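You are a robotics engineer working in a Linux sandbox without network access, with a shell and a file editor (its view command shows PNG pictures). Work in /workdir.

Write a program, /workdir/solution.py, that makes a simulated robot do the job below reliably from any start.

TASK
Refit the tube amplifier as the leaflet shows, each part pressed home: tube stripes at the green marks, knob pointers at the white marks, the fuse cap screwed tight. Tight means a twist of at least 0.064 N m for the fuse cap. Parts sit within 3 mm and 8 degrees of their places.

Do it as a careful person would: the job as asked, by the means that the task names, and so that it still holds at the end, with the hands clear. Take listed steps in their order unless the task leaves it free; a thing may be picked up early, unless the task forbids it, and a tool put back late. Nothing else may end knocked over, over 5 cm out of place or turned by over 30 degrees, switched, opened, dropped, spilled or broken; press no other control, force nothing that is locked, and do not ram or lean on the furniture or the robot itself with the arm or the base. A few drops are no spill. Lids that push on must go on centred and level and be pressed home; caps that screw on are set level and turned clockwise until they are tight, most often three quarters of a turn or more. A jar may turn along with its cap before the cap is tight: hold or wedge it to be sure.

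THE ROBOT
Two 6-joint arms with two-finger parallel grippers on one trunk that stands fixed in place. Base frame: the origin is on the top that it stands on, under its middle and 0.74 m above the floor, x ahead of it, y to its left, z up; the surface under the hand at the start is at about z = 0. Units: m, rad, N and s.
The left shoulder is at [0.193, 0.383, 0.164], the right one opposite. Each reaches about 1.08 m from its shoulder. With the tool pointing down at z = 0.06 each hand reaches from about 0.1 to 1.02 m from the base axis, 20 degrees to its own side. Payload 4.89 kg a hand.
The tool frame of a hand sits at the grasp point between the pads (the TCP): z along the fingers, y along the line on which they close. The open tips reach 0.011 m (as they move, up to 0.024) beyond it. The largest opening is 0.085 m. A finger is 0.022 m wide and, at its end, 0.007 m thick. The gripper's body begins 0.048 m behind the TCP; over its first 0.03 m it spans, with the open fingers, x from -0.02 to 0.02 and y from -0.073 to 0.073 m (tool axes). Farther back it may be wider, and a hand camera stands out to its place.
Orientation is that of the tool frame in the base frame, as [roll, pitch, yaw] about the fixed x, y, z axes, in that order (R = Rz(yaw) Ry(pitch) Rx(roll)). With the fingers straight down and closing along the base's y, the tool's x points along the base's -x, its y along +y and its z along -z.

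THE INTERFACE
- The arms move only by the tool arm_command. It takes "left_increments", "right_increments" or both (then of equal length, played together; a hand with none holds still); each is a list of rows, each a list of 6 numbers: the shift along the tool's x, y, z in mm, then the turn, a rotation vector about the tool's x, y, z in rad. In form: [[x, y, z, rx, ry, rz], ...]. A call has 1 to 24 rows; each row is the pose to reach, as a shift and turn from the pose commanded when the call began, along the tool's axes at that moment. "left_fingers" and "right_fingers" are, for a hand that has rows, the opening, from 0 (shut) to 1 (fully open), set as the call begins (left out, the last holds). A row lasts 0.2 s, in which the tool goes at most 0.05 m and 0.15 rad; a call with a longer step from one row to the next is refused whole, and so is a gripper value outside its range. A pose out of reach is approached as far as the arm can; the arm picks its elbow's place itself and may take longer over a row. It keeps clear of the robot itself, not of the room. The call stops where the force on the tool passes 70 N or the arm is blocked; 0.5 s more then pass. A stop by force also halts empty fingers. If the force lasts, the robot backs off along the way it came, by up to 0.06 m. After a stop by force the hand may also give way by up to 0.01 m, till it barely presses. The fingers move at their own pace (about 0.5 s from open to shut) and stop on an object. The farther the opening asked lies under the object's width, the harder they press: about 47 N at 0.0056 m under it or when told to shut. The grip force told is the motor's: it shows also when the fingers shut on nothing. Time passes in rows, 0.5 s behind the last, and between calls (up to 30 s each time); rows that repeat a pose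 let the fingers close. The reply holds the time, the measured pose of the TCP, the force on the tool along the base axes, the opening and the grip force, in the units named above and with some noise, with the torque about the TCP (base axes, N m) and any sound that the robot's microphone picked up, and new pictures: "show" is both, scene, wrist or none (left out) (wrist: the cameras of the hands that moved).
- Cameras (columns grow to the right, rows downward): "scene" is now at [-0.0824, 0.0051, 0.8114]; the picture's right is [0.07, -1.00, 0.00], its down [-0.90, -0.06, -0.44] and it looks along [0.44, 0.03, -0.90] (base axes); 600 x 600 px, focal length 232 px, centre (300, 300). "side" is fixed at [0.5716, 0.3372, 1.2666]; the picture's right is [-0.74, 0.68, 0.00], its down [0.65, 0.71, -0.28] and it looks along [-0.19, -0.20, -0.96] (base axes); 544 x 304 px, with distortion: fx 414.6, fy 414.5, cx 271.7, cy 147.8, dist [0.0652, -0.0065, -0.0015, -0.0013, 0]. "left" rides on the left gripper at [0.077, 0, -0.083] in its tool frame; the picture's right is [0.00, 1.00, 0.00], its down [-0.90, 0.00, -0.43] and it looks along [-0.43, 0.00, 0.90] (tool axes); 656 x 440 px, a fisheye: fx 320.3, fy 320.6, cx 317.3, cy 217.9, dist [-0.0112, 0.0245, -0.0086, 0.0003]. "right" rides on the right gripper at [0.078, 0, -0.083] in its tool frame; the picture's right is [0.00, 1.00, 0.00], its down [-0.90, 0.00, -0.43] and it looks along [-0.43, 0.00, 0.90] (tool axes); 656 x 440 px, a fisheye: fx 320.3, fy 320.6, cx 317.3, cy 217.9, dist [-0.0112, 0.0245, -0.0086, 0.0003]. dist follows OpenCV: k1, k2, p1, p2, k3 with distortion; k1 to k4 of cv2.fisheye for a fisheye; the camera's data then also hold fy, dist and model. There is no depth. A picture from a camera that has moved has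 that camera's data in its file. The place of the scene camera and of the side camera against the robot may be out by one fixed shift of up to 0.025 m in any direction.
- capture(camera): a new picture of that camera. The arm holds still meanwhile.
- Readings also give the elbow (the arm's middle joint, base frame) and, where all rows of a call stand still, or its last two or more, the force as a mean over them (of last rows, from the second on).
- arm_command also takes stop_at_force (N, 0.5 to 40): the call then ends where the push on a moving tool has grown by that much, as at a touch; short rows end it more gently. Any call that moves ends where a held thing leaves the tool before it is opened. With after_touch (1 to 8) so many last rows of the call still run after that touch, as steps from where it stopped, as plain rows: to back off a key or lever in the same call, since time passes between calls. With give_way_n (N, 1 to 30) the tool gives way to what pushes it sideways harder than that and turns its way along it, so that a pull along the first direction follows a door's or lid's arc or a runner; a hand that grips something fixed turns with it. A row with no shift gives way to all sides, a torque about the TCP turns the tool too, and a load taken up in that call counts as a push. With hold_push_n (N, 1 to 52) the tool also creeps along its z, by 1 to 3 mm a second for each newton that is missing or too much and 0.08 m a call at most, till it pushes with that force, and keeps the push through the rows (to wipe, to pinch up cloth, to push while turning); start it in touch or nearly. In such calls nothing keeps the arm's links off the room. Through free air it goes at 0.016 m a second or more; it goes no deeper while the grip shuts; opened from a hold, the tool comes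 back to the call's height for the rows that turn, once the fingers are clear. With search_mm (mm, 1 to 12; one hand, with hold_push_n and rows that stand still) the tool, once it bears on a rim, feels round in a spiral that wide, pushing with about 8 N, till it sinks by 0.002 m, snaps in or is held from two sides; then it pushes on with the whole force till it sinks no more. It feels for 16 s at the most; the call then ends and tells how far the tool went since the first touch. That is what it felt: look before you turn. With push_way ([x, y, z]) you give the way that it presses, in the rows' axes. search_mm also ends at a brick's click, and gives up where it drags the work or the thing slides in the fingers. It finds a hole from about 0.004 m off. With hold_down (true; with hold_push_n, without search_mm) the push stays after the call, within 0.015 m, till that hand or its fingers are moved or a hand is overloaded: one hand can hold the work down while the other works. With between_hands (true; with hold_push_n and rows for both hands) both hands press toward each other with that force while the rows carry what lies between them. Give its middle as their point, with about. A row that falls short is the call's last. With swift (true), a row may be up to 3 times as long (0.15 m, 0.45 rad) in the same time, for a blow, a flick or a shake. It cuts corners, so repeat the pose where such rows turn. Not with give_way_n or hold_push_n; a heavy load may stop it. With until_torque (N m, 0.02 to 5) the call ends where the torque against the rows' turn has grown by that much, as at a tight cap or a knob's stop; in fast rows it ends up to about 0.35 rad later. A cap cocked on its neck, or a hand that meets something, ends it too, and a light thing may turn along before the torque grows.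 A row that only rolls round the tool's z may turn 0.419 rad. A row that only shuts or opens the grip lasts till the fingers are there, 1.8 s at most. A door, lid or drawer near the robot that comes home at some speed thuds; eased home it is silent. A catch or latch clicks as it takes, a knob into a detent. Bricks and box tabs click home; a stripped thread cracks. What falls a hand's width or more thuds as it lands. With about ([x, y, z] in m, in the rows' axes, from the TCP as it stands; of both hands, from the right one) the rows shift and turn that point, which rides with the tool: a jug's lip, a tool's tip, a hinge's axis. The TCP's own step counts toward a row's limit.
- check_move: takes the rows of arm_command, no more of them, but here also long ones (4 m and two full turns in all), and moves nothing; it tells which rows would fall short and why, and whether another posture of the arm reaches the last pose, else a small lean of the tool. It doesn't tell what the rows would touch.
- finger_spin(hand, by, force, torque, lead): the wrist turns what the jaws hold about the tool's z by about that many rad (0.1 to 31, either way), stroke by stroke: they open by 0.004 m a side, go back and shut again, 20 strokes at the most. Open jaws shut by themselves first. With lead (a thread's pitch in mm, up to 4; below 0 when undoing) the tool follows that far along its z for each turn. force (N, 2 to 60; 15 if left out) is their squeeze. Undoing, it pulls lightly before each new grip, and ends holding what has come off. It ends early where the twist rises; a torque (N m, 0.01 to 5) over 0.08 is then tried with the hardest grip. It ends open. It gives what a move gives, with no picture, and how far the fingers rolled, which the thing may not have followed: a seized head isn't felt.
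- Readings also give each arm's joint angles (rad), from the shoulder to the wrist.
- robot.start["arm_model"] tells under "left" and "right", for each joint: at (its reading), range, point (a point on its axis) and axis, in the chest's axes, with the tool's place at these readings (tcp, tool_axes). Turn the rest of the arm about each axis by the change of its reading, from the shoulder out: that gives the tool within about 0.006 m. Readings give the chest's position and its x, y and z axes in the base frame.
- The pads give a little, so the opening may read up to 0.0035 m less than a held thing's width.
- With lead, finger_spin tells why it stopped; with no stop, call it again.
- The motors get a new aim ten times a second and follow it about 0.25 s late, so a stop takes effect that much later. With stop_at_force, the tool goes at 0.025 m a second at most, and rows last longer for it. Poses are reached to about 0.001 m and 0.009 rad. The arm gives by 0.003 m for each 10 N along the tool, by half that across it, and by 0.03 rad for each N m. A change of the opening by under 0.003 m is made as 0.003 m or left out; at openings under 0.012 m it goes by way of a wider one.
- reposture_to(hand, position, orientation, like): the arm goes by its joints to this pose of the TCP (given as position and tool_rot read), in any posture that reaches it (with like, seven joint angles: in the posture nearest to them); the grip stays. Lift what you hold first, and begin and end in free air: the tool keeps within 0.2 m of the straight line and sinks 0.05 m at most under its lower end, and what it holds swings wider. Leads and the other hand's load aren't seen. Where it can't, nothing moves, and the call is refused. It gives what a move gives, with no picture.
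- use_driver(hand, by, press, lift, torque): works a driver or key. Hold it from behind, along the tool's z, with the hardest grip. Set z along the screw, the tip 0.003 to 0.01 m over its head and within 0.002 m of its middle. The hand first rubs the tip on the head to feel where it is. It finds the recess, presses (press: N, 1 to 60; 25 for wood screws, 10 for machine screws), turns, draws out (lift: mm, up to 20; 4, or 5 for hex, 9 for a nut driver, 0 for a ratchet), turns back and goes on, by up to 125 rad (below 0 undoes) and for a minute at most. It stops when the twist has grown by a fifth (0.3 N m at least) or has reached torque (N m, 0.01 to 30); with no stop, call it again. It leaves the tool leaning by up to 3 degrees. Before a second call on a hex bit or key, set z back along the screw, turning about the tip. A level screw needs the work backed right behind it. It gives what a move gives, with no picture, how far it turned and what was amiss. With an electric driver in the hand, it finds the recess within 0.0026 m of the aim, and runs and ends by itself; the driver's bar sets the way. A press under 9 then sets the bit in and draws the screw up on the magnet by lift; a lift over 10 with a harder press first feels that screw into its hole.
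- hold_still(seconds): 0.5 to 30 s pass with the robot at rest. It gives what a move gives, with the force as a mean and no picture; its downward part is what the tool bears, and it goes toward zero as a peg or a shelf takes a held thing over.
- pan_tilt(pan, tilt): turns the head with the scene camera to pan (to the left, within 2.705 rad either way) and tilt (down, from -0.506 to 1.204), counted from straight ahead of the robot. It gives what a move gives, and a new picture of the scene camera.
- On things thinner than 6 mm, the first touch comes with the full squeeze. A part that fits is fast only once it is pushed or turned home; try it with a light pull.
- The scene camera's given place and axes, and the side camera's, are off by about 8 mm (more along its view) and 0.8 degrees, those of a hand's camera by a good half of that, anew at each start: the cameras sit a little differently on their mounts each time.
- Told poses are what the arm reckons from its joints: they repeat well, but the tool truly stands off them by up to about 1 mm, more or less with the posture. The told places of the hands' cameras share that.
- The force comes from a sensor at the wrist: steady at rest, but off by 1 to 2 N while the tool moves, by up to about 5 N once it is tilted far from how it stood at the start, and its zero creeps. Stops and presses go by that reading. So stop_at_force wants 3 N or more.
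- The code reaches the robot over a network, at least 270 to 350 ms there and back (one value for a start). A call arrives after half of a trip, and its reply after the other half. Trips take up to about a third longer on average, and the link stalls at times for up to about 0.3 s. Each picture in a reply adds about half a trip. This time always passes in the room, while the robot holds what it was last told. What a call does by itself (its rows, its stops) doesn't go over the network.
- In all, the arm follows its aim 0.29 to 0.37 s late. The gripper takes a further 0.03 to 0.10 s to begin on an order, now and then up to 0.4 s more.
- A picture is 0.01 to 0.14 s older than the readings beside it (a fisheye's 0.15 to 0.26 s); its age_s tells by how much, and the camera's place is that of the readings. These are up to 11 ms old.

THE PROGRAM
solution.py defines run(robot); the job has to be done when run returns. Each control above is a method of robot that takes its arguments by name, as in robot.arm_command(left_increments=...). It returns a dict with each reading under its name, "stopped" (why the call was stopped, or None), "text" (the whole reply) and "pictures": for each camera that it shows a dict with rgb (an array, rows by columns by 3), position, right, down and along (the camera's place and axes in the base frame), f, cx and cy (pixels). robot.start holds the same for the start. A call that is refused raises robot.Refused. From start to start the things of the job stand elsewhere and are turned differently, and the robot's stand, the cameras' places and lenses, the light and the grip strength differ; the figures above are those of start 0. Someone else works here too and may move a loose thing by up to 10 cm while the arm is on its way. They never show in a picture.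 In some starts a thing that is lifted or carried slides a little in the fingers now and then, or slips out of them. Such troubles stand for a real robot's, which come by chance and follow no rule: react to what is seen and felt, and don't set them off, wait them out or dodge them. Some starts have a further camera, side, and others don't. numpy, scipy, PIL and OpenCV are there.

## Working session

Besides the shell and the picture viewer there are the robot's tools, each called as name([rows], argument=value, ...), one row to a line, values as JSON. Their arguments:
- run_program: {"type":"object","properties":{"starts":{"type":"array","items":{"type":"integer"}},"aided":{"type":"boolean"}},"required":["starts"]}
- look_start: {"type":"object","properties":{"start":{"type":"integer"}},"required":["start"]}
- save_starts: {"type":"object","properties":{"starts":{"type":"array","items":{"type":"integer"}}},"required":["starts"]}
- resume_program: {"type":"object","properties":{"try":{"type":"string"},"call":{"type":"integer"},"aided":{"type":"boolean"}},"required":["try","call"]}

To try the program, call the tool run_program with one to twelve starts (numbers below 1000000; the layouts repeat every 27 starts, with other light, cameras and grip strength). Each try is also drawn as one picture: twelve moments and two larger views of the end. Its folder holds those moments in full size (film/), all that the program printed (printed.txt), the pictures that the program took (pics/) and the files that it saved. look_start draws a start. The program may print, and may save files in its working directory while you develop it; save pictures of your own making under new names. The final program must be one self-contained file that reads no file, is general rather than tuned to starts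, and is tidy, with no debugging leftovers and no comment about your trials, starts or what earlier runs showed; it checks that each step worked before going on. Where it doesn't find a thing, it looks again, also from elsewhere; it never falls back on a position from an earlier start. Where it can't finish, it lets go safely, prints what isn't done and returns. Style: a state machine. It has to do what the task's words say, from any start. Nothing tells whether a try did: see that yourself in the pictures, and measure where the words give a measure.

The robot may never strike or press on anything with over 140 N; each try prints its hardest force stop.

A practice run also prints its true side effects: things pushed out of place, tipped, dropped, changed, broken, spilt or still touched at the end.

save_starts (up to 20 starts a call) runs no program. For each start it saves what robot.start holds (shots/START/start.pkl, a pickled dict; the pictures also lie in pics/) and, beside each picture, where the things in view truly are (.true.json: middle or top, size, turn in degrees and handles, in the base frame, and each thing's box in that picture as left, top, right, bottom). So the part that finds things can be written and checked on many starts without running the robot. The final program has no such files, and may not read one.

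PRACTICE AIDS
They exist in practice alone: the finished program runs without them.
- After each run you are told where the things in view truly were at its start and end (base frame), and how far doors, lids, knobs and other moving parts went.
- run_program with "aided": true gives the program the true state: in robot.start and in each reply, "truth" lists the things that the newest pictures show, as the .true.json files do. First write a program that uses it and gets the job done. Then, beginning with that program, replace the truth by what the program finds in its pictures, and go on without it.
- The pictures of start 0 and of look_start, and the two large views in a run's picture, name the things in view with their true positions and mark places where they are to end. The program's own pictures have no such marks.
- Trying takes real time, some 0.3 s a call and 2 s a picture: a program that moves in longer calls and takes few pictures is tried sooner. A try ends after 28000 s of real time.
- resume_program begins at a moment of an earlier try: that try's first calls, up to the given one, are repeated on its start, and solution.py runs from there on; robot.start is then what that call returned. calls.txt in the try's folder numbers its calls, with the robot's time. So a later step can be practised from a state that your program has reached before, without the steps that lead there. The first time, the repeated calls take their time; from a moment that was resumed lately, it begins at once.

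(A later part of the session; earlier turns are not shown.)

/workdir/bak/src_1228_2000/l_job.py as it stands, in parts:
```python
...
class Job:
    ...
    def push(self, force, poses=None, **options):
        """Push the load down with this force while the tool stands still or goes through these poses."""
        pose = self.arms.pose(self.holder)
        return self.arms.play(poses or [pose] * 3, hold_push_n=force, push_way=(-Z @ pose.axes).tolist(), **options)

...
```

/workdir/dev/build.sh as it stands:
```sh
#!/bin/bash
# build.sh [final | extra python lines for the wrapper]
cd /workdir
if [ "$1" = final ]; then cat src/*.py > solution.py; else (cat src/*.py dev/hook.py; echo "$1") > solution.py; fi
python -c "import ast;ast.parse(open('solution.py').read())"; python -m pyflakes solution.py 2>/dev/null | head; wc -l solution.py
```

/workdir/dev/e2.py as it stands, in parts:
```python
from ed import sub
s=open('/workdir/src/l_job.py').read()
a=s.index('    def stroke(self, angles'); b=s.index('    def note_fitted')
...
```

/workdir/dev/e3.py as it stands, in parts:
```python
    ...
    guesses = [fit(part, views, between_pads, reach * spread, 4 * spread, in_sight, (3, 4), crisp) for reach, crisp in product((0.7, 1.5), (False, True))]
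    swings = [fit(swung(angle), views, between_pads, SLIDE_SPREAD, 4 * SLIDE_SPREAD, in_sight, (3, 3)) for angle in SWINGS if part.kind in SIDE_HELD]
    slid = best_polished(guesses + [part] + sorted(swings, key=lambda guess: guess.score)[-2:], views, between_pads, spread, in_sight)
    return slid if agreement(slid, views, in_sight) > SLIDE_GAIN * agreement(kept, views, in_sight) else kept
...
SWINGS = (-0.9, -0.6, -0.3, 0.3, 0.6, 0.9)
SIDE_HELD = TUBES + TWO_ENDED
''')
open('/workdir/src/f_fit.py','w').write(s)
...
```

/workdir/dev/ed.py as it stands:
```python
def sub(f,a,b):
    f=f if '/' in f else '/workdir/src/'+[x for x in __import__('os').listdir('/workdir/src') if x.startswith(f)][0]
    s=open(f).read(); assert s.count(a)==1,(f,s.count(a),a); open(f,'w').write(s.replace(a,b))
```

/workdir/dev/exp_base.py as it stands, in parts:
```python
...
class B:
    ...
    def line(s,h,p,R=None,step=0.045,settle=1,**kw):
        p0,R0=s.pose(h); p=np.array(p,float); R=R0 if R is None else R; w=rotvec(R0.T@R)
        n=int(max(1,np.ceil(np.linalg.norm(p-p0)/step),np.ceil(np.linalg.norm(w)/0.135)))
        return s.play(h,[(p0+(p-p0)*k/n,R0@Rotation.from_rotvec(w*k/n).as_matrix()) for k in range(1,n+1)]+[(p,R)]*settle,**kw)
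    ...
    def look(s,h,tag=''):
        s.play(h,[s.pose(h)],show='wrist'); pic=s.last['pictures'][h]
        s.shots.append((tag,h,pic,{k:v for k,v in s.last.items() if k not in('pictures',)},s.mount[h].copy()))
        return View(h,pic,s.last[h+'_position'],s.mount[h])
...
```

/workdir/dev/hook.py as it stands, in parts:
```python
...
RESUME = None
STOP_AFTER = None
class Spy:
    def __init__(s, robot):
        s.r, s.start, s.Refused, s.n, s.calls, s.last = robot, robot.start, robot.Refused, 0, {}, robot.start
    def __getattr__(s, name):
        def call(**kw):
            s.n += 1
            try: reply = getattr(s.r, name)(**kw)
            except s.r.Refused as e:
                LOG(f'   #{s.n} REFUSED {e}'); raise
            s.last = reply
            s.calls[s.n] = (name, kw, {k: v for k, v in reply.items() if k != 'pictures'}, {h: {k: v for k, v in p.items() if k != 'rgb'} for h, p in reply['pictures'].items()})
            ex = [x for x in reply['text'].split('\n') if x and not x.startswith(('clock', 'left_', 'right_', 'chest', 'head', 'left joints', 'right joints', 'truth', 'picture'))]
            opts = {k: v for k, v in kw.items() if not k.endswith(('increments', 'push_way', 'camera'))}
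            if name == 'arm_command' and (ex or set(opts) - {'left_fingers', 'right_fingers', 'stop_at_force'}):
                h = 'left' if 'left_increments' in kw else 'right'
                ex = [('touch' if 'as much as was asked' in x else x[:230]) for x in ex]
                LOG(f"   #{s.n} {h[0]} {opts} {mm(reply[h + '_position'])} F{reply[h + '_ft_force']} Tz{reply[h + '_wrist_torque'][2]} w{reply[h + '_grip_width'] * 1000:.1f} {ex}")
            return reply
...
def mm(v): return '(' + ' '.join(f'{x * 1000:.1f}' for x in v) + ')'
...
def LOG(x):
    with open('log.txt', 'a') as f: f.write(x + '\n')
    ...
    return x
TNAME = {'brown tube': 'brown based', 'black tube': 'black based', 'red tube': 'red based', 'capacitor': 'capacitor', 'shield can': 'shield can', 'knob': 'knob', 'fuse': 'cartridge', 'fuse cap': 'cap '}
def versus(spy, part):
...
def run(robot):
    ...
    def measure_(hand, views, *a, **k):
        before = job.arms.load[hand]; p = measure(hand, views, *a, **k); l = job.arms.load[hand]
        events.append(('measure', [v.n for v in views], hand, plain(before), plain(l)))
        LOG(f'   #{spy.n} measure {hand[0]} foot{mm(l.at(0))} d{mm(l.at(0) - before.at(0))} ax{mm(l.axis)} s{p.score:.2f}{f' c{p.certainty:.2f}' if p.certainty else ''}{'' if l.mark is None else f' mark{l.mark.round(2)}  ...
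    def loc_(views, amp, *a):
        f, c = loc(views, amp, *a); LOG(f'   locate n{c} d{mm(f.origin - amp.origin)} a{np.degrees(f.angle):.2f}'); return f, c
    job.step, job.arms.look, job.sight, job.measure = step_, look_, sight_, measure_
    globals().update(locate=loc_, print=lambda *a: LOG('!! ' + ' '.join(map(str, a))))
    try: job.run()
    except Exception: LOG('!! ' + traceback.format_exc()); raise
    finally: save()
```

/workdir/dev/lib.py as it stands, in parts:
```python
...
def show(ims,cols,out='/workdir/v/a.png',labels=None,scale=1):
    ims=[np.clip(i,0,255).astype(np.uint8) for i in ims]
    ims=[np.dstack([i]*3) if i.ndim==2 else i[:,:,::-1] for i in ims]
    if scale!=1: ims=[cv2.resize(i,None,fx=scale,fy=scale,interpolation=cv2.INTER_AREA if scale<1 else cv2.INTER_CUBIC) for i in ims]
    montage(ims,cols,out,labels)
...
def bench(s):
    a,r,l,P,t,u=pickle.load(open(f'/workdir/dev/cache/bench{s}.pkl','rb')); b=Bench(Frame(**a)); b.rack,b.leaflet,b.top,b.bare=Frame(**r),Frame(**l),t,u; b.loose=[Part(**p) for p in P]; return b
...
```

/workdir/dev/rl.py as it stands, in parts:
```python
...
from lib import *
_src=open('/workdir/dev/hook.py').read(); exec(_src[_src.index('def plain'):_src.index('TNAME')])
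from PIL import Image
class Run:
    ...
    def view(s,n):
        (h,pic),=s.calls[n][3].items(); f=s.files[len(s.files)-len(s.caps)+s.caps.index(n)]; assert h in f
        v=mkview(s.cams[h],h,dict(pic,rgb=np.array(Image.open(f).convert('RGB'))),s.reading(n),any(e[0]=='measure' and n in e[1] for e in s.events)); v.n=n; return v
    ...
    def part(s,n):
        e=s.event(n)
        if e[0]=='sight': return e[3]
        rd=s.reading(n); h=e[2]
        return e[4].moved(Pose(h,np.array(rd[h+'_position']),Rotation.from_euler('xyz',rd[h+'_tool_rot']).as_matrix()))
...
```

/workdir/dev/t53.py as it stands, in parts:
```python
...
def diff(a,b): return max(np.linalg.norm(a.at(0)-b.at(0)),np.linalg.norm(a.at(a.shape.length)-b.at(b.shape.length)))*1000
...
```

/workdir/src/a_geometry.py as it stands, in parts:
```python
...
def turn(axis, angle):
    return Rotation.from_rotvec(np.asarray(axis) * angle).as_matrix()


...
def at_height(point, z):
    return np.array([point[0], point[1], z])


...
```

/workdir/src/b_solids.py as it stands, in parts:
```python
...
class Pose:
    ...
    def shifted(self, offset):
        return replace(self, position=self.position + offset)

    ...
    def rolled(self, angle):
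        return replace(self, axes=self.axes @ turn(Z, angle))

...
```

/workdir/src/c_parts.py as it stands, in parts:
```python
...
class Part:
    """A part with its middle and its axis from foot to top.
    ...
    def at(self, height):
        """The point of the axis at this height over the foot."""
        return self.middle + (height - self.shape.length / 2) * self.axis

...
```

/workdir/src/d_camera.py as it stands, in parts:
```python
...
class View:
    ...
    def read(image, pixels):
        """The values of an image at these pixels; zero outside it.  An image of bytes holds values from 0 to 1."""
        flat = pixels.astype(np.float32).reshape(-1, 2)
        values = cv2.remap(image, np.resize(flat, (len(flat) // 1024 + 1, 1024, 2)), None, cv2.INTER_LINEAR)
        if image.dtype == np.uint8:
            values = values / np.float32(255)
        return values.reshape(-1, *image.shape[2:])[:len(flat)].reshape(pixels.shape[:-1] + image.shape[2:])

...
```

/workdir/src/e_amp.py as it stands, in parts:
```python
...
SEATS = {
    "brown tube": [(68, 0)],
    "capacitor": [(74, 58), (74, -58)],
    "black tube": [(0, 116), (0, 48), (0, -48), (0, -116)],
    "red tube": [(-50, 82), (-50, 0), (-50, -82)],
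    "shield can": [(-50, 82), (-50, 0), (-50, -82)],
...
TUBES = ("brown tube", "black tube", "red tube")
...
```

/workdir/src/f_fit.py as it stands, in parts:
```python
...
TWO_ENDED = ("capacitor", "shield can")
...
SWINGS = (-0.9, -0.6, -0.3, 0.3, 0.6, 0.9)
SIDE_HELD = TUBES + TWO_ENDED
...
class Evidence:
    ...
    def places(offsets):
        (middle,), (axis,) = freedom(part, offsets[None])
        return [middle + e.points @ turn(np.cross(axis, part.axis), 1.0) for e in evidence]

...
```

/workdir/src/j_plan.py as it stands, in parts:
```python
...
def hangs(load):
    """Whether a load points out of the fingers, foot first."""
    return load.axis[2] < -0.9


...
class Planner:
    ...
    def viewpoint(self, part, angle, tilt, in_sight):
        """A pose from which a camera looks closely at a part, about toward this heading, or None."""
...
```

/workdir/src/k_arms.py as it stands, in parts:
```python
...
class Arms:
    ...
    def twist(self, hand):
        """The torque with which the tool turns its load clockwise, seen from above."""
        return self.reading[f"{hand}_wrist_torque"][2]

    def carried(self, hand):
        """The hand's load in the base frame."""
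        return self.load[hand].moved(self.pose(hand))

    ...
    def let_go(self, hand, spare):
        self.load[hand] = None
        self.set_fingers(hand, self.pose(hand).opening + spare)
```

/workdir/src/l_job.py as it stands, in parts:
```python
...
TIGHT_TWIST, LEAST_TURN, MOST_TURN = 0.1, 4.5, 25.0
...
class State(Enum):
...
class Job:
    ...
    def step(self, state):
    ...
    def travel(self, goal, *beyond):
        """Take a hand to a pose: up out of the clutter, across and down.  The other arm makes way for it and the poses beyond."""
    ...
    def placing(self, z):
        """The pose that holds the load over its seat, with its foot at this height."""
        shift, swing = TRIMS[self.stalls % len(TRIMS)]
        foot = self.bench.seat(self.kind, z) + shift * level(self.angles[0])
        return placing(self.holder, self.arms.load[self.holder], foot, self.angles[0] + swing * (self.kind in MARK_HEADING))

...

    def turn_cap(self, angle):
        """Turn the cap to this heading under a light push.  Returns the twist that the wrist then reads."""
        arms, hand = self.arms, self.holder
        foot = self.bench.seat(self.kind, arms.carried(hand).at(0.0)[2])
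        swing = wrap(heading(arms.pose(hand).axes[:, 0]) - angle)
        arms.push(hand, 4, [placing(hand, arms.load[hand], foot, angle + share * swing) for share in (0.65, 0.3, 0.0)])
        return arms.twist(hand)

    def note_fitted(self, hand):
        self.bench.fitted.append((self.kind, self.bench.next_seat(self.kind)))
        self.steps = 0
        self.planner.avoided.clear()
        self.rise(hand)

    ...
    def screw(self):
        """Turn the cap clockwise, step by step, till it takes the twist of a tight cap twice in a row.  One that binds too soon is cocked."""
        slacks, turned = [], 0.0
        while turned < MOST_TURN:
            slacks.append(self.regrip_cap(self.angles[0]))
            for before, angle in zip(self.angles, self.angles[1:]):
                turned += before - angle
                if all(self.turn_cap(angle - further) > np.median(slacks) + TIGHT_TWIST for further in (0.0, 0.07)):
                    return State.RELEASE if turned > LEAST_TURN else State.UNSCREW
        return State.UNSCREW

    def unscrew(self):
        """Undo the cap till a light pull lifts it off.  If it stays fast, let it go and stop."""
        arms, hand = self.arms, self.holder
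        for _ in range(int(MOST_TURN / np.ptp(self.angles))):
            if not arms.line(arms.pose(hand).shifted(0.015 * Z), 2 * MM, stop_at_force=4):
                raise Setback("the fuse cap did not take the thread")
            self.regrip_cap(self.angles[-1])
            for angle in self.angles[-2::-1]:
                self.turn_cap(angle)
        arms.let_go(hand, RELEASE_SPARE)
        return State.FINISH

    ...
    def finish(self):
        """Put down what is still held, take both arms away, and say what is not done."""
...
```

```bash
cd /workdir/dev; export OMP_NUM_THREADS=1 OPENBLAS_NUM_THREADS=1; python - <<'E'
from ed import sub
sub('f','''SIDE_HELD = TUBES + TWO_ENDED
''','')
sub('f','''for angle in SWINGS if part.kind in SIDE_HELD]''','''
              for angle in SWINGS if abs(part.axis @ tool.axes[:, 2]) < 0.9]''')
sub('f','''in_sight, (3, 3)) 
''','''in_sight, (3, 3))
''')
sub('/workdir/dev/hook.py','STOP_AFTER = None\n','STOP_AFTER = None\nSCRIPT = None\n')
sub('/workdir/dev/hook.py','    try: job.run()\n','    try: SCRIPT(job, spy) if SCRIPT else job.run()\n')
sub('/workdir/dev/hook.py',"set(opts) - {'left_fingers', 'right_fingers', 'stop_at_force'}):","set(opts) - {'left_fingers', 'right_fingers', 'stop_at_force'}) and not (opts.get('hold_push_n') == 4 and not ex):")
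E
cat > x_drop.py <<'E'
def order(*kinds):
    old = dict(SEATS); SEATS.clear(); SEATS.update({k: old[k] for k in kinds + tuple(old)})
def SCRIPT(job, spy):
    rnd = np.random.default_rng(int(abs(spy.start['pictures']['left']['rgb'].sum()) % 1000)); arms, bench = job.arms, job.bench
    state = job.step(State.SURVEY); places = []
    screw = bench.amplifier.origin[1] < -0.02 or bench.rack.angle < -0.2
    if screw:
        order('fuse', 'fuse cap'); bench.fitted.append(('shield can', (-50, -82)))
        while state is not State.FINISH and job.kind in ('fuse', 'fuse cap') and job.steps < 40: job.steps += 1; state = job.step(state)
        bench.fitted.pop(0)
    for kind in ['knob'] * 4 + ([] if screw else ['fuse cap', 'fuse']) + ['red tube', 'black tube', 'capacitor', 'shield can']:
        order(kind); parts = [p for p in bench.loose if p.kind == kind]
        job.part = max(parts, key=lambda p: p.is_upright); state = State.INSPECT
        for _ in range(12):
            state = job.step(state)
            if state is State.CHOOSE or (state is State.ASSESS and job.holder and hangs(arms.load[job.holder])): break
        hand = job.holder
        if not hand: continue
        pose = arms.pose(hand); load = arms.load[hand]
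        try:
            if kind in TWO_ENDED:
                pose = placing(hand, load, np.array([0.2, -0.28 if kind == 'capacitor' else -0.2, rnd.uniform(0.05, 0.08)]), 0.0 if hand == 'right' else -1.0); job.travel(pose)
            else:
                goal = replace(pose, position=pose.position + np.r_[rnd.normal(size=2) * 0.015, rnd.uniform(0.01, 0.07)], axes=pose.axes @ turn(Y, rnd.choice([0, 0.2, -0.3, -0.5]) * (kind not in TUBES)) @ turn(X, rnd.normal() * 0.15))
                arms.line(goal)
            p = arms.carried(hand); LOG(f'!! drop {kind} foot{mm(p.at(0))} tilt{np.degrees(np.arccos(p.axis[2])):.0f}'); places.append(p)
            arms.let_go(hand, 0.02); arms.line(arms.pose(hand).shifted(0.05 * Z))
        except Setback as e: LOG(f'!! {e}')
    job.step(State.SURVEY)
    for p in places:
        for a in (0.0, 2.0):
            target = Part(p.kind, at_height(p.middle, 0.02), Z); pose = job.planner.viewpoint(target, a, -0.2, always)
            try:
                if pose: job.travel(pose); arms.look(pose.hand); LOG(f'!! close {p.kind} #{spy.n}')
            except Setback as e: LOG(f'!! {e}')
    job.finish()
E
cd ..; dev/build.sh "$(cat dev/x_drop.py)"
```

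```text
2436 solution.py
```

run_program(starts=[53,47,41,50], aided=true)

```text
start 53: the program ran to its end; ended at 1125 s after 428 calls; force stops 0; side effects: none; picture: runs/021_start53/film.png
truly, at the start (base frame, m): cartridge fuse middle [0.199, 0.363, 0.02], turned -109.0 degrees; brown based tube middle [0.423, 0.372, 0.021], turned -63.0 degrees; blue capacitor middle [0.529, -0.087, 0.015], turned -9.0 degrees; blue capacitor middle [0.618, -0.236, 0.015], turned -170.0 degrees; black based tube middle [0.366, 0.445, 0.055], turned -139.0 degrees; black based tube middle [0.512, 0.268, 0.015], turned 165.0 degrees; black based tube middle [0.282, 0.404, 0.055], turned -74.0 degrees; black based tube middle [0.241, 0.488, 0.055], turned -124.0 degrees; red based tube middle [0.304, 0.466, 0.042], turned -84.0 degrees; shield can middle [0.162, -0.038, 0.019], turned 95.0 degrees; red based tube middle [0.371, 0.245, 0.014], turned 54.0 degrees; shield can middle [0.477, -0.201, 0.019], turned 6.0 degrees; red based tube middle [0.22, 0.425, 0.042], turned -101.0 degrees; shield can middle [0.517, -0.285, 0.019], turned 174.0 degrees; pointer knob middle [0.293, -0.282, 0.01], turned -145.0 degrees; pointer knob middle [0.099, -0.176, 0.01], turned 21.0 degrees
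truly, at the end (base frame, m): brown based tube middle [0.423, 0.372, 0.021], turned -63.0 degrees; blue capacitor middle [0.529, -0.087, 0.015], turned -9.0 degrees; blue capacitor middle [0.162, -0.245, 0.015], turned 20.0 degrees; black based tube middle [0.366, 0.445, 0.055], turned -139.0 degrees; black based tube middle [0.512, 0.268, 0.015], turned 165.0 degrees; black based tube middle [0.27, 0.336, 0.035], turned 4.0 degrees; black based tube middle [0.24, 0.624, 0.015], turned 95.0 degrees; red based tube middle [0.304, 0.466, 0.042], turned -84.0 degrees; shield can middle [0.162, -0.038, 0.019], turned 95.0 degrees; red based tube middle [0.371, 0.245, 0.014], turned 54.0 degrees; shield can middle [0.477, -0.201, 0.019], turned 6.0 degrees; red based tube middle [0.201, 0.383, 0.034], turned 35.0 degrees; shield can middle [0.309, -0.23, 0.02], turned -40.0 degrees; pointer knob middle [0.201, -0.173, 0.013], turned -45.0 degrees; pointer knob middle [0.074, -0.095, 0.01], turned 33.0 degrees; pointer knob middle [0.094, -0.219, 0.013], turned -159.0 degrees

start 47: the program ran to its end; ended at 1192 s after 481 calls; force stops 0; side effects: none; picture: runs/021_start47/film.png
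truly, at the start (base frame, m): cartridge fuse middle [0.341, 0.174, 0.02], turned -84.0 degrees; brown based tube middle [0.466, 0.253, 0.065], turned -64.0 degrees; blue capacitor middle [0.478, -0.515, 0.015], turned 6.0 degrees; blue capacitor middle [0.089, -0.285, 0.015], turned 0.0 degrees; black based tube middle [0.46, 0.319, 0.055], turned -114.0 degrees; black based tube middle [0.473, 0.187, 0.055], turned -72.0 degrees; black based tube middle [0.401, 0.247, 0.055], turned -49.0 degrees; black based tube middle [0.213, 0.364, 0.015], turned -28.0 degrees; red based tube middle [0.318, 0.415, 0.014], turned -104.0 degrees; shield can middle [0.054, -0.165, 0.019], turned -130.0 degrees; red based tube middle [0.407, 0.181, 0.042], turned -119.0 degrees; shield can middle [0.274, -0.284, 0.019], turned 168.0 degrees; red based tube middle [0.13, 0.093, 0.014], turned -92.0 degrees; shield can middle [0.453, -0.383, 0.019], turned -68.0 degrees; pointer knob middle [0.195, -0.24, 0.01], turned -109.0 degrees; pointer knob middle [0.19, -0.366, 0.01], turned -107.0 degrees
truly, at the end (base frame, m):

start 41: the program ran to its end; ended at 890 s after 319 calls; force stops 0; side effects: none; picture: runs/021_start41/film.png
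truly, at the start (base frame, m): brown based tube middle [0.495, 0.414, 0.02], turned -23.0 degrees; blue capacitor middle [0.39, -0.417, 0.015], turned -170.0 degrees; blue capacitor middle [0.453, -0.181, 0.015], turned -7.0 degrees; black based tube middle [0.386, 0.511, 0.015], turned 97.0 degrees; black based tube middle [0.521, 0.198, 0.015], turned -36.0 degrees; black based tube middle [0.306, 0.396, 0.055], turned -57.0 degrees; black based tube middle [0.243, 0.465, 0.055], turned -107.0 degrees; red based tube middle [0.308, 0.462, 0.042], turned -67.0 degrees; shield can middle [0.629, -0.231, 0.019], turned 131.0 degrees; red based tube middle [0.26, 0.255, 0.014], turned 81.0 degrees; shield can middle [0.532, -0.353, 0.019], turned 147.0 degrees; red based tube middle [0.24, 0.399, 0.042], turned -84.0 degrees; shield can middle [0.196, -0.382, 0.019], turned -134.0 degrees; pointer knob middle [0.136, -0.168, 0.01], turned 36.0 degrees; pointer knob middle [0.256, -0.215, 0.01], turned -78.0 degrees; pointer knob middle [0.169, -0.277, 0.01], turned 114.0 degrees
truly, at the end (base frame, m): brown based tube middle [0.495, 0.414, 0.02], turned -23.0 degrees; blue capacitor middle [0.156, -0.291, 0.015], turned 103.0 degrees; blue capacitor middle [0.453, -0.181, 0.015], turned -7.0 degrees; black based tube middle [0.386, 0.511, 0.015], turned 97.0 degrees; black based tube middle [0.521, 0.198, 0.015], turned -36.0 degrees; black based tube middle [0.306, 0.396, 0.055], turned -57.0 degrees; black based tube middle [0.215, 0.564, 0.015], turned -53.0 degrees; red based tube middle [0.308, 0.462, 0.042], turned -67.0 degrees; shield can middle [0.629, -0.231, 0.019], turned 131.0 degrees; red based tube middle [0.26, 0.255, 0.014], turned 81.0 degrees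; shield can middle [0.214, -0.116, 0.02], turned 2.0 degrees; red based tube middle [0.239, 0.402, 0.034], turned -32.0 degrees; shield can middle [0.196, -0.382, 0.019], turned -134.0 degrees; pointer knob middle [0.172, -0.093, 0.01], turned 40.0 degrees; pointer knob middle [0.26, -0.21, 0.013], turned -157.0 degrees; pointer knob middle [0.168, -0.222, 0.013], turned -118.0 degrees

start 50: the program ran to its end; ended at 848 s after 306 calls; force stops 0; side effects: none; picture: runs/021_start50/film.png
truly, at the start (base frame, m): cartridge fuse middle [0.284, 0.249, 0.02], turned -90.0 degrees; brown based tube middle [0.416, 0.315, 0.065], turned -70.0 degrees; blue capacitor middle [0.326, -0.226, 0.015], turned 122.0 degrees; blue capacitor middle [0.486, -0.363, 0.015], turned -170.0 degrees; black based tube middle [0.549, 0.312, 0.015], turned 0.0 degrees; black based tube middle [0.416, 0.249, 0.055], turned -78.0 degrees; black based tube middle [0.35, 0.315, 0.055], turned -55.0 degrees; black based tube middle [0.261, 0.459, 0.015], turned -105.0 degrees; red based tube middle [0.35, 0.381, 0.042], turned -65.0 degrees; shield can middle [0.556, -0.442, 0.019], turned -166.0 degrees; red based tube middle [0.348, 0.195, 0.014], turned -103.0 degrees; shield can middle [0.504, -0.171, 0.019], turned 90.0 degrees; red based tube middle [0.14, 0.251, 0.014], turned -29.0 degrees; shield can middle [0.391, -0.32, 0.019], turned 95.0 degrees; pointer knob middle [0.049, -0.186, 0.01], turned -1.0 degrees; pointer knob middle [0.148, -0.228, 0.01], turned -66.0 degrees
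truly, at the end (base frame, m): brown based tube middle [0.416, 0.315, 0.065], turned -70.0 degrees; blue capacitor middle [0.326, -0.226, 0.015], turned 122.0 degrees; blue capacitor middle [0.486, -0.366, 0.014], turned -80.0 degrees; black based tube middle [0.549, 0.312, 0.015], turned 0.0 degrees; black based tube middle [0.407, 0.191, 0.02], turned 115.0 degrees; black based tube middle [0.35, 0.315, 0.055], turned -55.0 degrees; black based tube middle [0.261, 0.459, 0.015], turned -105.0 degrees; red based tube middle [0.399, 0.538, 0.014], turned -92.0 degrees; shield can middle [0.556, -0.442, 0.019], turned -166.0 degrees; red based tube middle [0.332, 0.198, 0.014], turned -93.0 degrees; shield can middle [0.137, -0.06, 0.02], turned -152.0 degrees; red based tube middle [0.14, 0.251, 0.014], turned -29.0 degrees; shield can middle [0.391, -0.32, 0.019], turned 95.0 degrees; pointer knob middle [0.2, -0.29, 0.013], turned -10.0 degrees; pointer knob middle [0.127, -0.192, 0.013], turned 23.0 degrees; pointer knob middle [0.201, -0.406, 0.01], turned 125.0 degrees
```

```bash
cd /workdir/dev; export OMP_NUM_THREADS=1 OPENBLAS_NUM_THREADS=1; cat > sc.py <<'E'
import sys,pickle,glob,numpy as np
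for d in sorted(sum([glob.glob(f'/workdir/runs/{a}') for a in sys.argv[1:]],[])):
    D=pickle.load(open(d+'/dev.pkl','rb')); S=D['snaps']
    for k in [k for k,s in enumerate(S) if s[1]=='SCREW']:
        a,b=S[k][0],S[k+1][0]; out=[]; fmax=0
        for n in range(a+1,b+1):
            name,kw,r,_=D['calls'][n]; h='left' if 'left_increments' in kw else 'right'
            if 'hold_push_n' in kw: out.append(f"{r[h+'_wrist_torque'][2]*100:.0f} "); fmax=max(fmax,np.hypot(*r[h+'_ft_force'][:2]))
            elif len(kw)==1: out.append(f"|{r[h+'_wrist_torque'][2]*100:.0f}| ")
        print(d[-11:],h[0],f"calls{b-a} t{D['calls'][b][2]['clock']-D['calls'][a][2]['clock']:.0f} z{r[h+'_position'][2]*1000:.0f} F{fmax:.0f}",S[k+1][1],''.join(out)[-int(__import__('os').environ.get('W',70)):])
E
W=400 python sc.py '021*'; for s in 53 47 41 50; do echo == $s; grep '!!' ../runs/021_start$s/log.txt | grep -v close | cut -c3-100 | paste -sd' '; grep -o "heard: [a-z]*\|missing.*" ../runs/021_start$s/log.txt | paste -sd' '; done
```

```text
021_start47 r calls126 t229 z100 F33 RELEASE |-1| 1 -1 -1 0 0 0 0 |-6| -9 -8 -8 -6 -4 -1 -2 |-3| 0 -2 0 -2 -1 -2 1 |-7| -8 -8 -8 -5 -4 -2 1 |-2| 4 -4 -1 -2 1 -1 2 |-2| -3 -5 -3 -2 -4 -1 3 |-3| -5 -3 -2 -2 1 1 3 |-1| -7 -5 -3 -6 -1 0 1 |-2| -3 -4 -3 -1 -1 2 2 |-3| -3 -1 -4 -2 -1 1 1 |-2| -2 -4 -3 -2 -1 2 -1 |-2| -2 -3 -2 -1 0 -1 3 |-1| 6 37 38 
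021_start53 r calls80 t147 z99 F13 RELEASE |0| 1 0 1 -2 0 -1 2 |0| 0 -2 -1 -2 1 0 3 |-1| -3 -2 -4 1 0 0 2 |-2| 1 -1 -3 1 1 1 2 |-2| -1 0 -1 0 -1 2 -1 |-1| -1 0 1 0 1 0 0 |0| -1 1 -2 1 -1 0 -1 |-2| 0 0 0 0 9 12 19 
== 53
 drop knob foot(282.4 -256.6 84.2) tilt14  drop knob foot(119.6 -290.8 62.0) tilt17  drop knob foot(315.0 -221.6 86.8) tilt29  drop knob foot(118.6 -162.7 64.8) tilt29  drop red tube foot(211.1 426.3 76.9) tilt1  drop black tube foot(274.1 394.6 78.1) tilt2  drop capacitor foot(200.3 -279.9 66.1) tilt0  drop shield can foot(199.6 -199.4 75.4) tilt0  the right arm fell short of [ 0.136 -0.877  0.412]  Not fitted: shield can, shield can, shield can, capacitor, capacitor, black tube, black tube, bla
missing [] mem474 heard: thud missing [('black tube', 1), ('red tube', 1)] mem570
== 47
 drop knob foot(211.5 -243.5 50.3) tilt12  drop knob foot(187.7 -397.3 62.4) tilt17  drop knob foot(266.4 -382.2 37.8) tilt0  drop knob foot(344.3 -445.3 29.9) tilt4  drop red tube foot(395.3 197.9 60.8) tilt2  drop black tube foot(401.3 217.2 109.5) tilt12  drop capacitor foot(201.1 -280.8 63.2) tilt0  drop shield can foot(200.2 -200.4 58.3) tilt0  Not fitted: shield can, shield can, shield can, capacitor, capacitor, black tube, black tube, bla
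missing [] mem477 heard: thud missing [('black tube', 1)] mem575
== 41
 drop knob foot(169.5 -281.5 59.9) tilt2  drop knob foot(266.2 -210.0 71.5) tilt16  drop knob foot(168.8 -207.5 80.8) tilt2  drop fuse cap foot(372.3 -313.8 93.7) tilt29  drop fuse foot(244.4 340.8 83.6) tilt32  drop red tube foot(209.2 363.4 88.5) tilt14  drop capacitor foot(200.4 -280.6 54.0) tilt0  drop shield can foot(200.4 -200.1 51.8) tilt0  Not fitted: shield can, shield can, shield can, capacitor, capacitor, black tube, black tube, bla
missing [] mem473 heard: thud missing [('red tube', 1)] mem568
== 50
 drop knob foot(126.1 -226.6 59.7) tilt14  drop knob foot(224.2 -436.5 35.7) tilt7  the left arm fell short of [ 0.226 -0.44   0.116]  drop knob foot(163.6 -169.2 99.4) tilt34  the right arm fell short of [ 0.064 -0.168  0.065]  drop fuse cap foot(167.4 -326.3 62.7) tilt12  drop fuse foot(281.4 261.6 60.1) tilt28  drop red tube foot(358.5 357.6 77.3) tilt13  drop black tube foot(388.8 267.8 86.1) tilt6  Setback: the right hand touched something on its way.  drop capacitor foot(200.1 -278.6 78.2) tilt0  drop shield can foot(201.0 -200.2 76.7) tilt0  Not fitted: shield can, shield can, shield can, capacitor, capacitor, black tube, black tube, bla
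missing [] mem473 heard: thud missing [('fuse cap', 1)] mem507
```

```bash
cd /workdir/dev; export OMP_NUM_THREADS=1 OPENBLAS_NUM_THREADS=1; grep -n "locate\|SCREW\|fuse cap 2\|measure" ../runs/021_start47/log.txt | head -22 | cut -c1-140; cat > t54.py <<'E'
from rl import *
R=Run(sys.argv[1]); a=[s[0] for s in R.snaps if s[1]=='SCREW'][0]
for n in range(a+int(sys.argv[2]),a+int(sys.argv[3])):
    name,kw,r,_=R.calls[n]; h='left' if 'left_increments' in kw else 'right'; p=R.calls[n-1][2]
    goal=np.array(p[h+'_position'])*1000+Rotation.from_euler('xyz',p[h+'_tool_rot']).apply(kw[h+'_increments'][-1][:3])
    print(n,'P' if 'hold_push_n' in kw else kw.get(h+'_fingers','L') and 'o',goal.round(1),(np.array(r[h+'_position'])*1000).round(1),np.degrees(r[h+'_tool_rot']).round(0),r[h+'_ft_force'],r[h+'_wrist_torque'])
E
python t54.py 021_start47 0 26
```

```text
9:   #65 measure l foot(-0.6 0.2 43.2) d(-0.8 0.2 -0.0) ax(2.8 -3.4 -1000.0) s0.63 | err(-0.1 -0.0 0.3) yaw-84.0 tilt0
11:   locate n12 d(0.3 0.8 0.0) a0.06
12:   locate n7 d(0.5 -0.0 0.0) a-0.02
13:   #70 measure l foot(-0.7 0.2 43.3) d(-0.1 0.0 0.1) ax(4.3 -3.5 -1000.0) s0.63 | err(0.5 0.2 -0.6) yaw-133.0 tilt1
23:#80 t193 cpu43 CHOOSE fuse cap 2
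24:#80 t193 cpu44 INSPECT fuse cap 2 (375.4 -495.9 13.2)
26:#84 t205 cpu44 PICK fuse cap 2
28:#89 t214 cpu45 ASSESS fuse cap 2
29:   #90 measure r foot(-1.3 0.3 35.9) d(-0.5 0.3 0.3) ax(2.3 1.9 -1000.0) s0.57
30:#90 t214 cpu46 ALIGN fuse cap 2
31:   locate n12 d(-1.0 -0.8 0.0) a0.05
32:   locate n7 d(0.8 -0.1 0.0) a-0.01
33:   #95 measure r foot(-1.5 0.3 36.3) d(-0.2 0.1 0.4) ax(2.3 2.1 -1000.0) s0.57
34:#95 t227 cpu48 ENTER fuse cap 2
37:#97 t234 cpu48 PRESS fuse cap 2
39:#97 t234 cpu48 SCREW fuse cap 2
40:#223 t463 cpu50 RELEASE fuse cap 2
78:   #323 measure r foot(15.3 0.1 12.1) d(-0.3 0.1 0.0) ax(-1000.0 -0.0 6.7) s0.67 c2.28
87:   #355 measure r foot(10.9 -0.1 7.5) d(-0.9 -0.1 1.1) ax(-999.9 -0.0 13.0) s0.47 c1.59
90:   locate n172 d(-0.3 0.5 0.0) a0.06
97 o [ 302.7 -194.2  100.4] [ 301.9 -194.7  106.7] [180.   0. 135.] [-0.9, -0.7, 0.8] [0.02, -0.05, -0.03]
98 o [ 301.9 -194.7  106.7] [ 302.9 -194.6  106.5] [180.   0. 135.] [-0.6, 0.0, 0.6] [0.0, -0.08, -0.01]
99 o [ 304.  -194.9  105.9] [ 304.2 -194.7  106.5] [180.   0. 135.] [-1.2, 0.4, 0.3] [-0.08, -0.17, -0.01]
100 0.0 [ 304.2 -194.7  106.5] [ 303.1 -195.7  106.3] [-180.    0.  135.] [-3.5, -3.5, 2.0] [-0.16, 0.02, -0.03]
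101 P [ 304.  -194.9  106.4] [ 303.3 -195.5  106.2] [-180.    0.  122.] [-7.4, -6.6, 2.5] [-0.18, 0.08, 0.01]
102 P [ 304.  -194.8  106.3] [ 303.4 -195.5  106.2] [-180.    0.  109.] [-7.5, -11.1, 2.9] [-0.17, 0.05, -0.01]
103 P [ 304.  -194.8  106.3] [ 303.5 -195.5  106.1] [-180.   -0.   96.] [-9.0, -11.0, 3.0] [-0.3, 0.45, -0.01]
104 P [ 304.  -194.8  106.2] [ 303.6 -195.3  106. ] [180.   0.  84.] [-11.2, -14.3, 3.8] [-0.33, 0.18, 0.0]
105 P [ 304.  -194.8  106.1] [ 303.9 -195.3  106. ] [180.   0.  71.] [-11.4, -14.9, 3.8] [-0.26, -0.02, 0.0]
106 P [ 304.  -194.9  106.1] [ 304.1 -195.2  105.9] [180.   0.  58.] [-10.8, -17.4, 1.4] [-0.38, 0.0, 0.0]
107 P [ 304.  -194.9  106. ] [ 304.4 -195.2  105.9] [180.   0.  45.] [-10.9, -18.4, 3.9] [-0.35, 0.13, 0.0]
108 o [ 304.4 -195.2  105.9] [ 304.4 -195.3  105.9] [180.   0.  45.] [-0.7, -0.3, 0.5] [0.04, -0.07, -0.01]
109 o [ 304.  -194.9  105.5] [ 304.5 -191.   105.6] [180.  -1. 135.] [-8.1, -3.8, 2.7] [-0.18, 0.12, -0.06]
110 0.0 [ 304.5 -191.   105.6] [ 301.8 -193.9  105.9] [180.  -1. 135.] [-17.4, -15.2, 6.2] [-0.23, 0.28, -0.1]
111 P [ 302.8 -193.   106. ] [ 302.1 -193.4  105.8] [-180.   -1.  122.] [-20.1, -18.5, 3.9] [-0.26, 0.24, -0.09]
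112 P [ 303.2 -192.8  105.9] [ 302.8 -193.   106.1] [-180.   -1.  110.] [-23.0, -17.2, 4.3] [-0.45, 0.44, -0.08]
113 P [ 303.7 -192.7  106.2] [ 303.6 -192.7  105.7] [-180.   -1.   96.] [-22.7, -18.7, 2.0] [-0.21, 0.39, -0.08]
114 P [ 304.2 -192.7  105.8] [ 304.3 -192.7  105.7] [180.  -1.  83.] [-22.3, -18.5, 2.0] [-0.27, 0.44, -0.06]
115 P [ 304.7 -192.8  105.8] [ 304.8 -192.5  105.7] [-180.   -1.   71.] [-20.3, -18.5, 1.1] [-0.3, 0.18, -0.04]
116 P [ 305.2 -193.   105.8] [ 305.8 -193.1  105.7] [-180.   -1.   58.] [-19.0, -14.8, 1.1] [-0.34, 0.16, -0.01]
117 P [ 305.6 -193.3  105.8] [ 306.3 -193.4  105.7] [180.  -1.  45.] [-16.8, -16.4, 2.4] [-0.06, 0.1, -0.02]
118 o [ 306.3 -193.4  105.7] [ 306.2 -193.5  105.6] [180.  -1.  45.] [-0.7, -0.3, 0.6] [0.02, -0.09, -0.02]
119 o [ 304.  -194.9  105.3] [ 306.7 -192.5  106.9] [180.   0. 135.] [-8.2, -8.0, 2.2] [-0.15, 0.08, -0.03]
120 0.0 [ 306.7 -192.5  106.9] [ 303.7 -195.5  106.8] [-180.    0.  135.] [-17.9, -18.8, 6.7] [-0.42, 0.21, -0.02]
121 P [ 304.1 -195.1  106.9] [ 303.8 -195.6  106.8] [-180.    0.  122.] [-19.5, -20.3, 1.9] [-0.56, 0.38, 0.0]
122 P [ 304.1 -195.1  106.9] [ 303.8 -195.6  106.7] [-180.    0.  109.] [-20.3, -24.7, 5.1] [-0.58, 0.58, -0.02]
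```

```bash
cd /workdir/dev; export OMP_NUM_THREADS=1 OPENBLAS_NUM_THREADS=1; cat > e4.py <<'E'
from ed import sub
s=open('/workdir/src/l_job.py').read()
a=s.index('    def turn_cap(self'); b=s.index('    def note_fitted')
s=s[:a]+'''    def turn_cap(self, angle):
        """Turn the cap clockwise by this angle under a light push.  Returns the twist that the wrist then reads."""
        arms, hand = self.arms, self.holder
        arms.push(hand, 4, [arms.pose(hand).rolled(share * angle) for share in (0.5, 1.0)])
        return arms.twist(hand)

'''+s[b:]
open('/workdir/src/l_job.py','w').write(s)
sub('l','''            for before, angle in zip(self.angles, self.angles[1:]):
                turned += before - angle
                if all(self.turn_cap(angle - further) > np.median(slacks) + TIGHT_TWIST for further in (0.0, 0.07)):
''','''            for step in -np.diff(self.angles):
                turned += step
                if all(self.turn_cap(angle) > np.median(slacks) + TIGHT_TWIST for angle in (step, 0.07)):
''')
sub('l','''            for angle in self.angles[-2::-1]:
                self.turn_cap(angle)
''','''            for step in np.diff(self.angles):
                self.turn_cap(step)
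''')
E
python e4.py; cat > t55.py <<'E'
from rl import *
import re
ims=[];labs=[]
for s in (41,50):
    R=Run(f'021_start{s}'); L=open(R.dir+'/log.txt').read(); C=re.findall(r'close (.*) #(\d+)',L)
    for k,n in C[::2]:
        if k in('knob','fuse cap','fuse'): ims.append(R.view(int(n)).rgb[40:400,108:528]); labs.append(f'{s} {k} {n}')
show(ims,4,labels=labs,scale=0.85)
E
python t55.py
```

```text
(no output)
```

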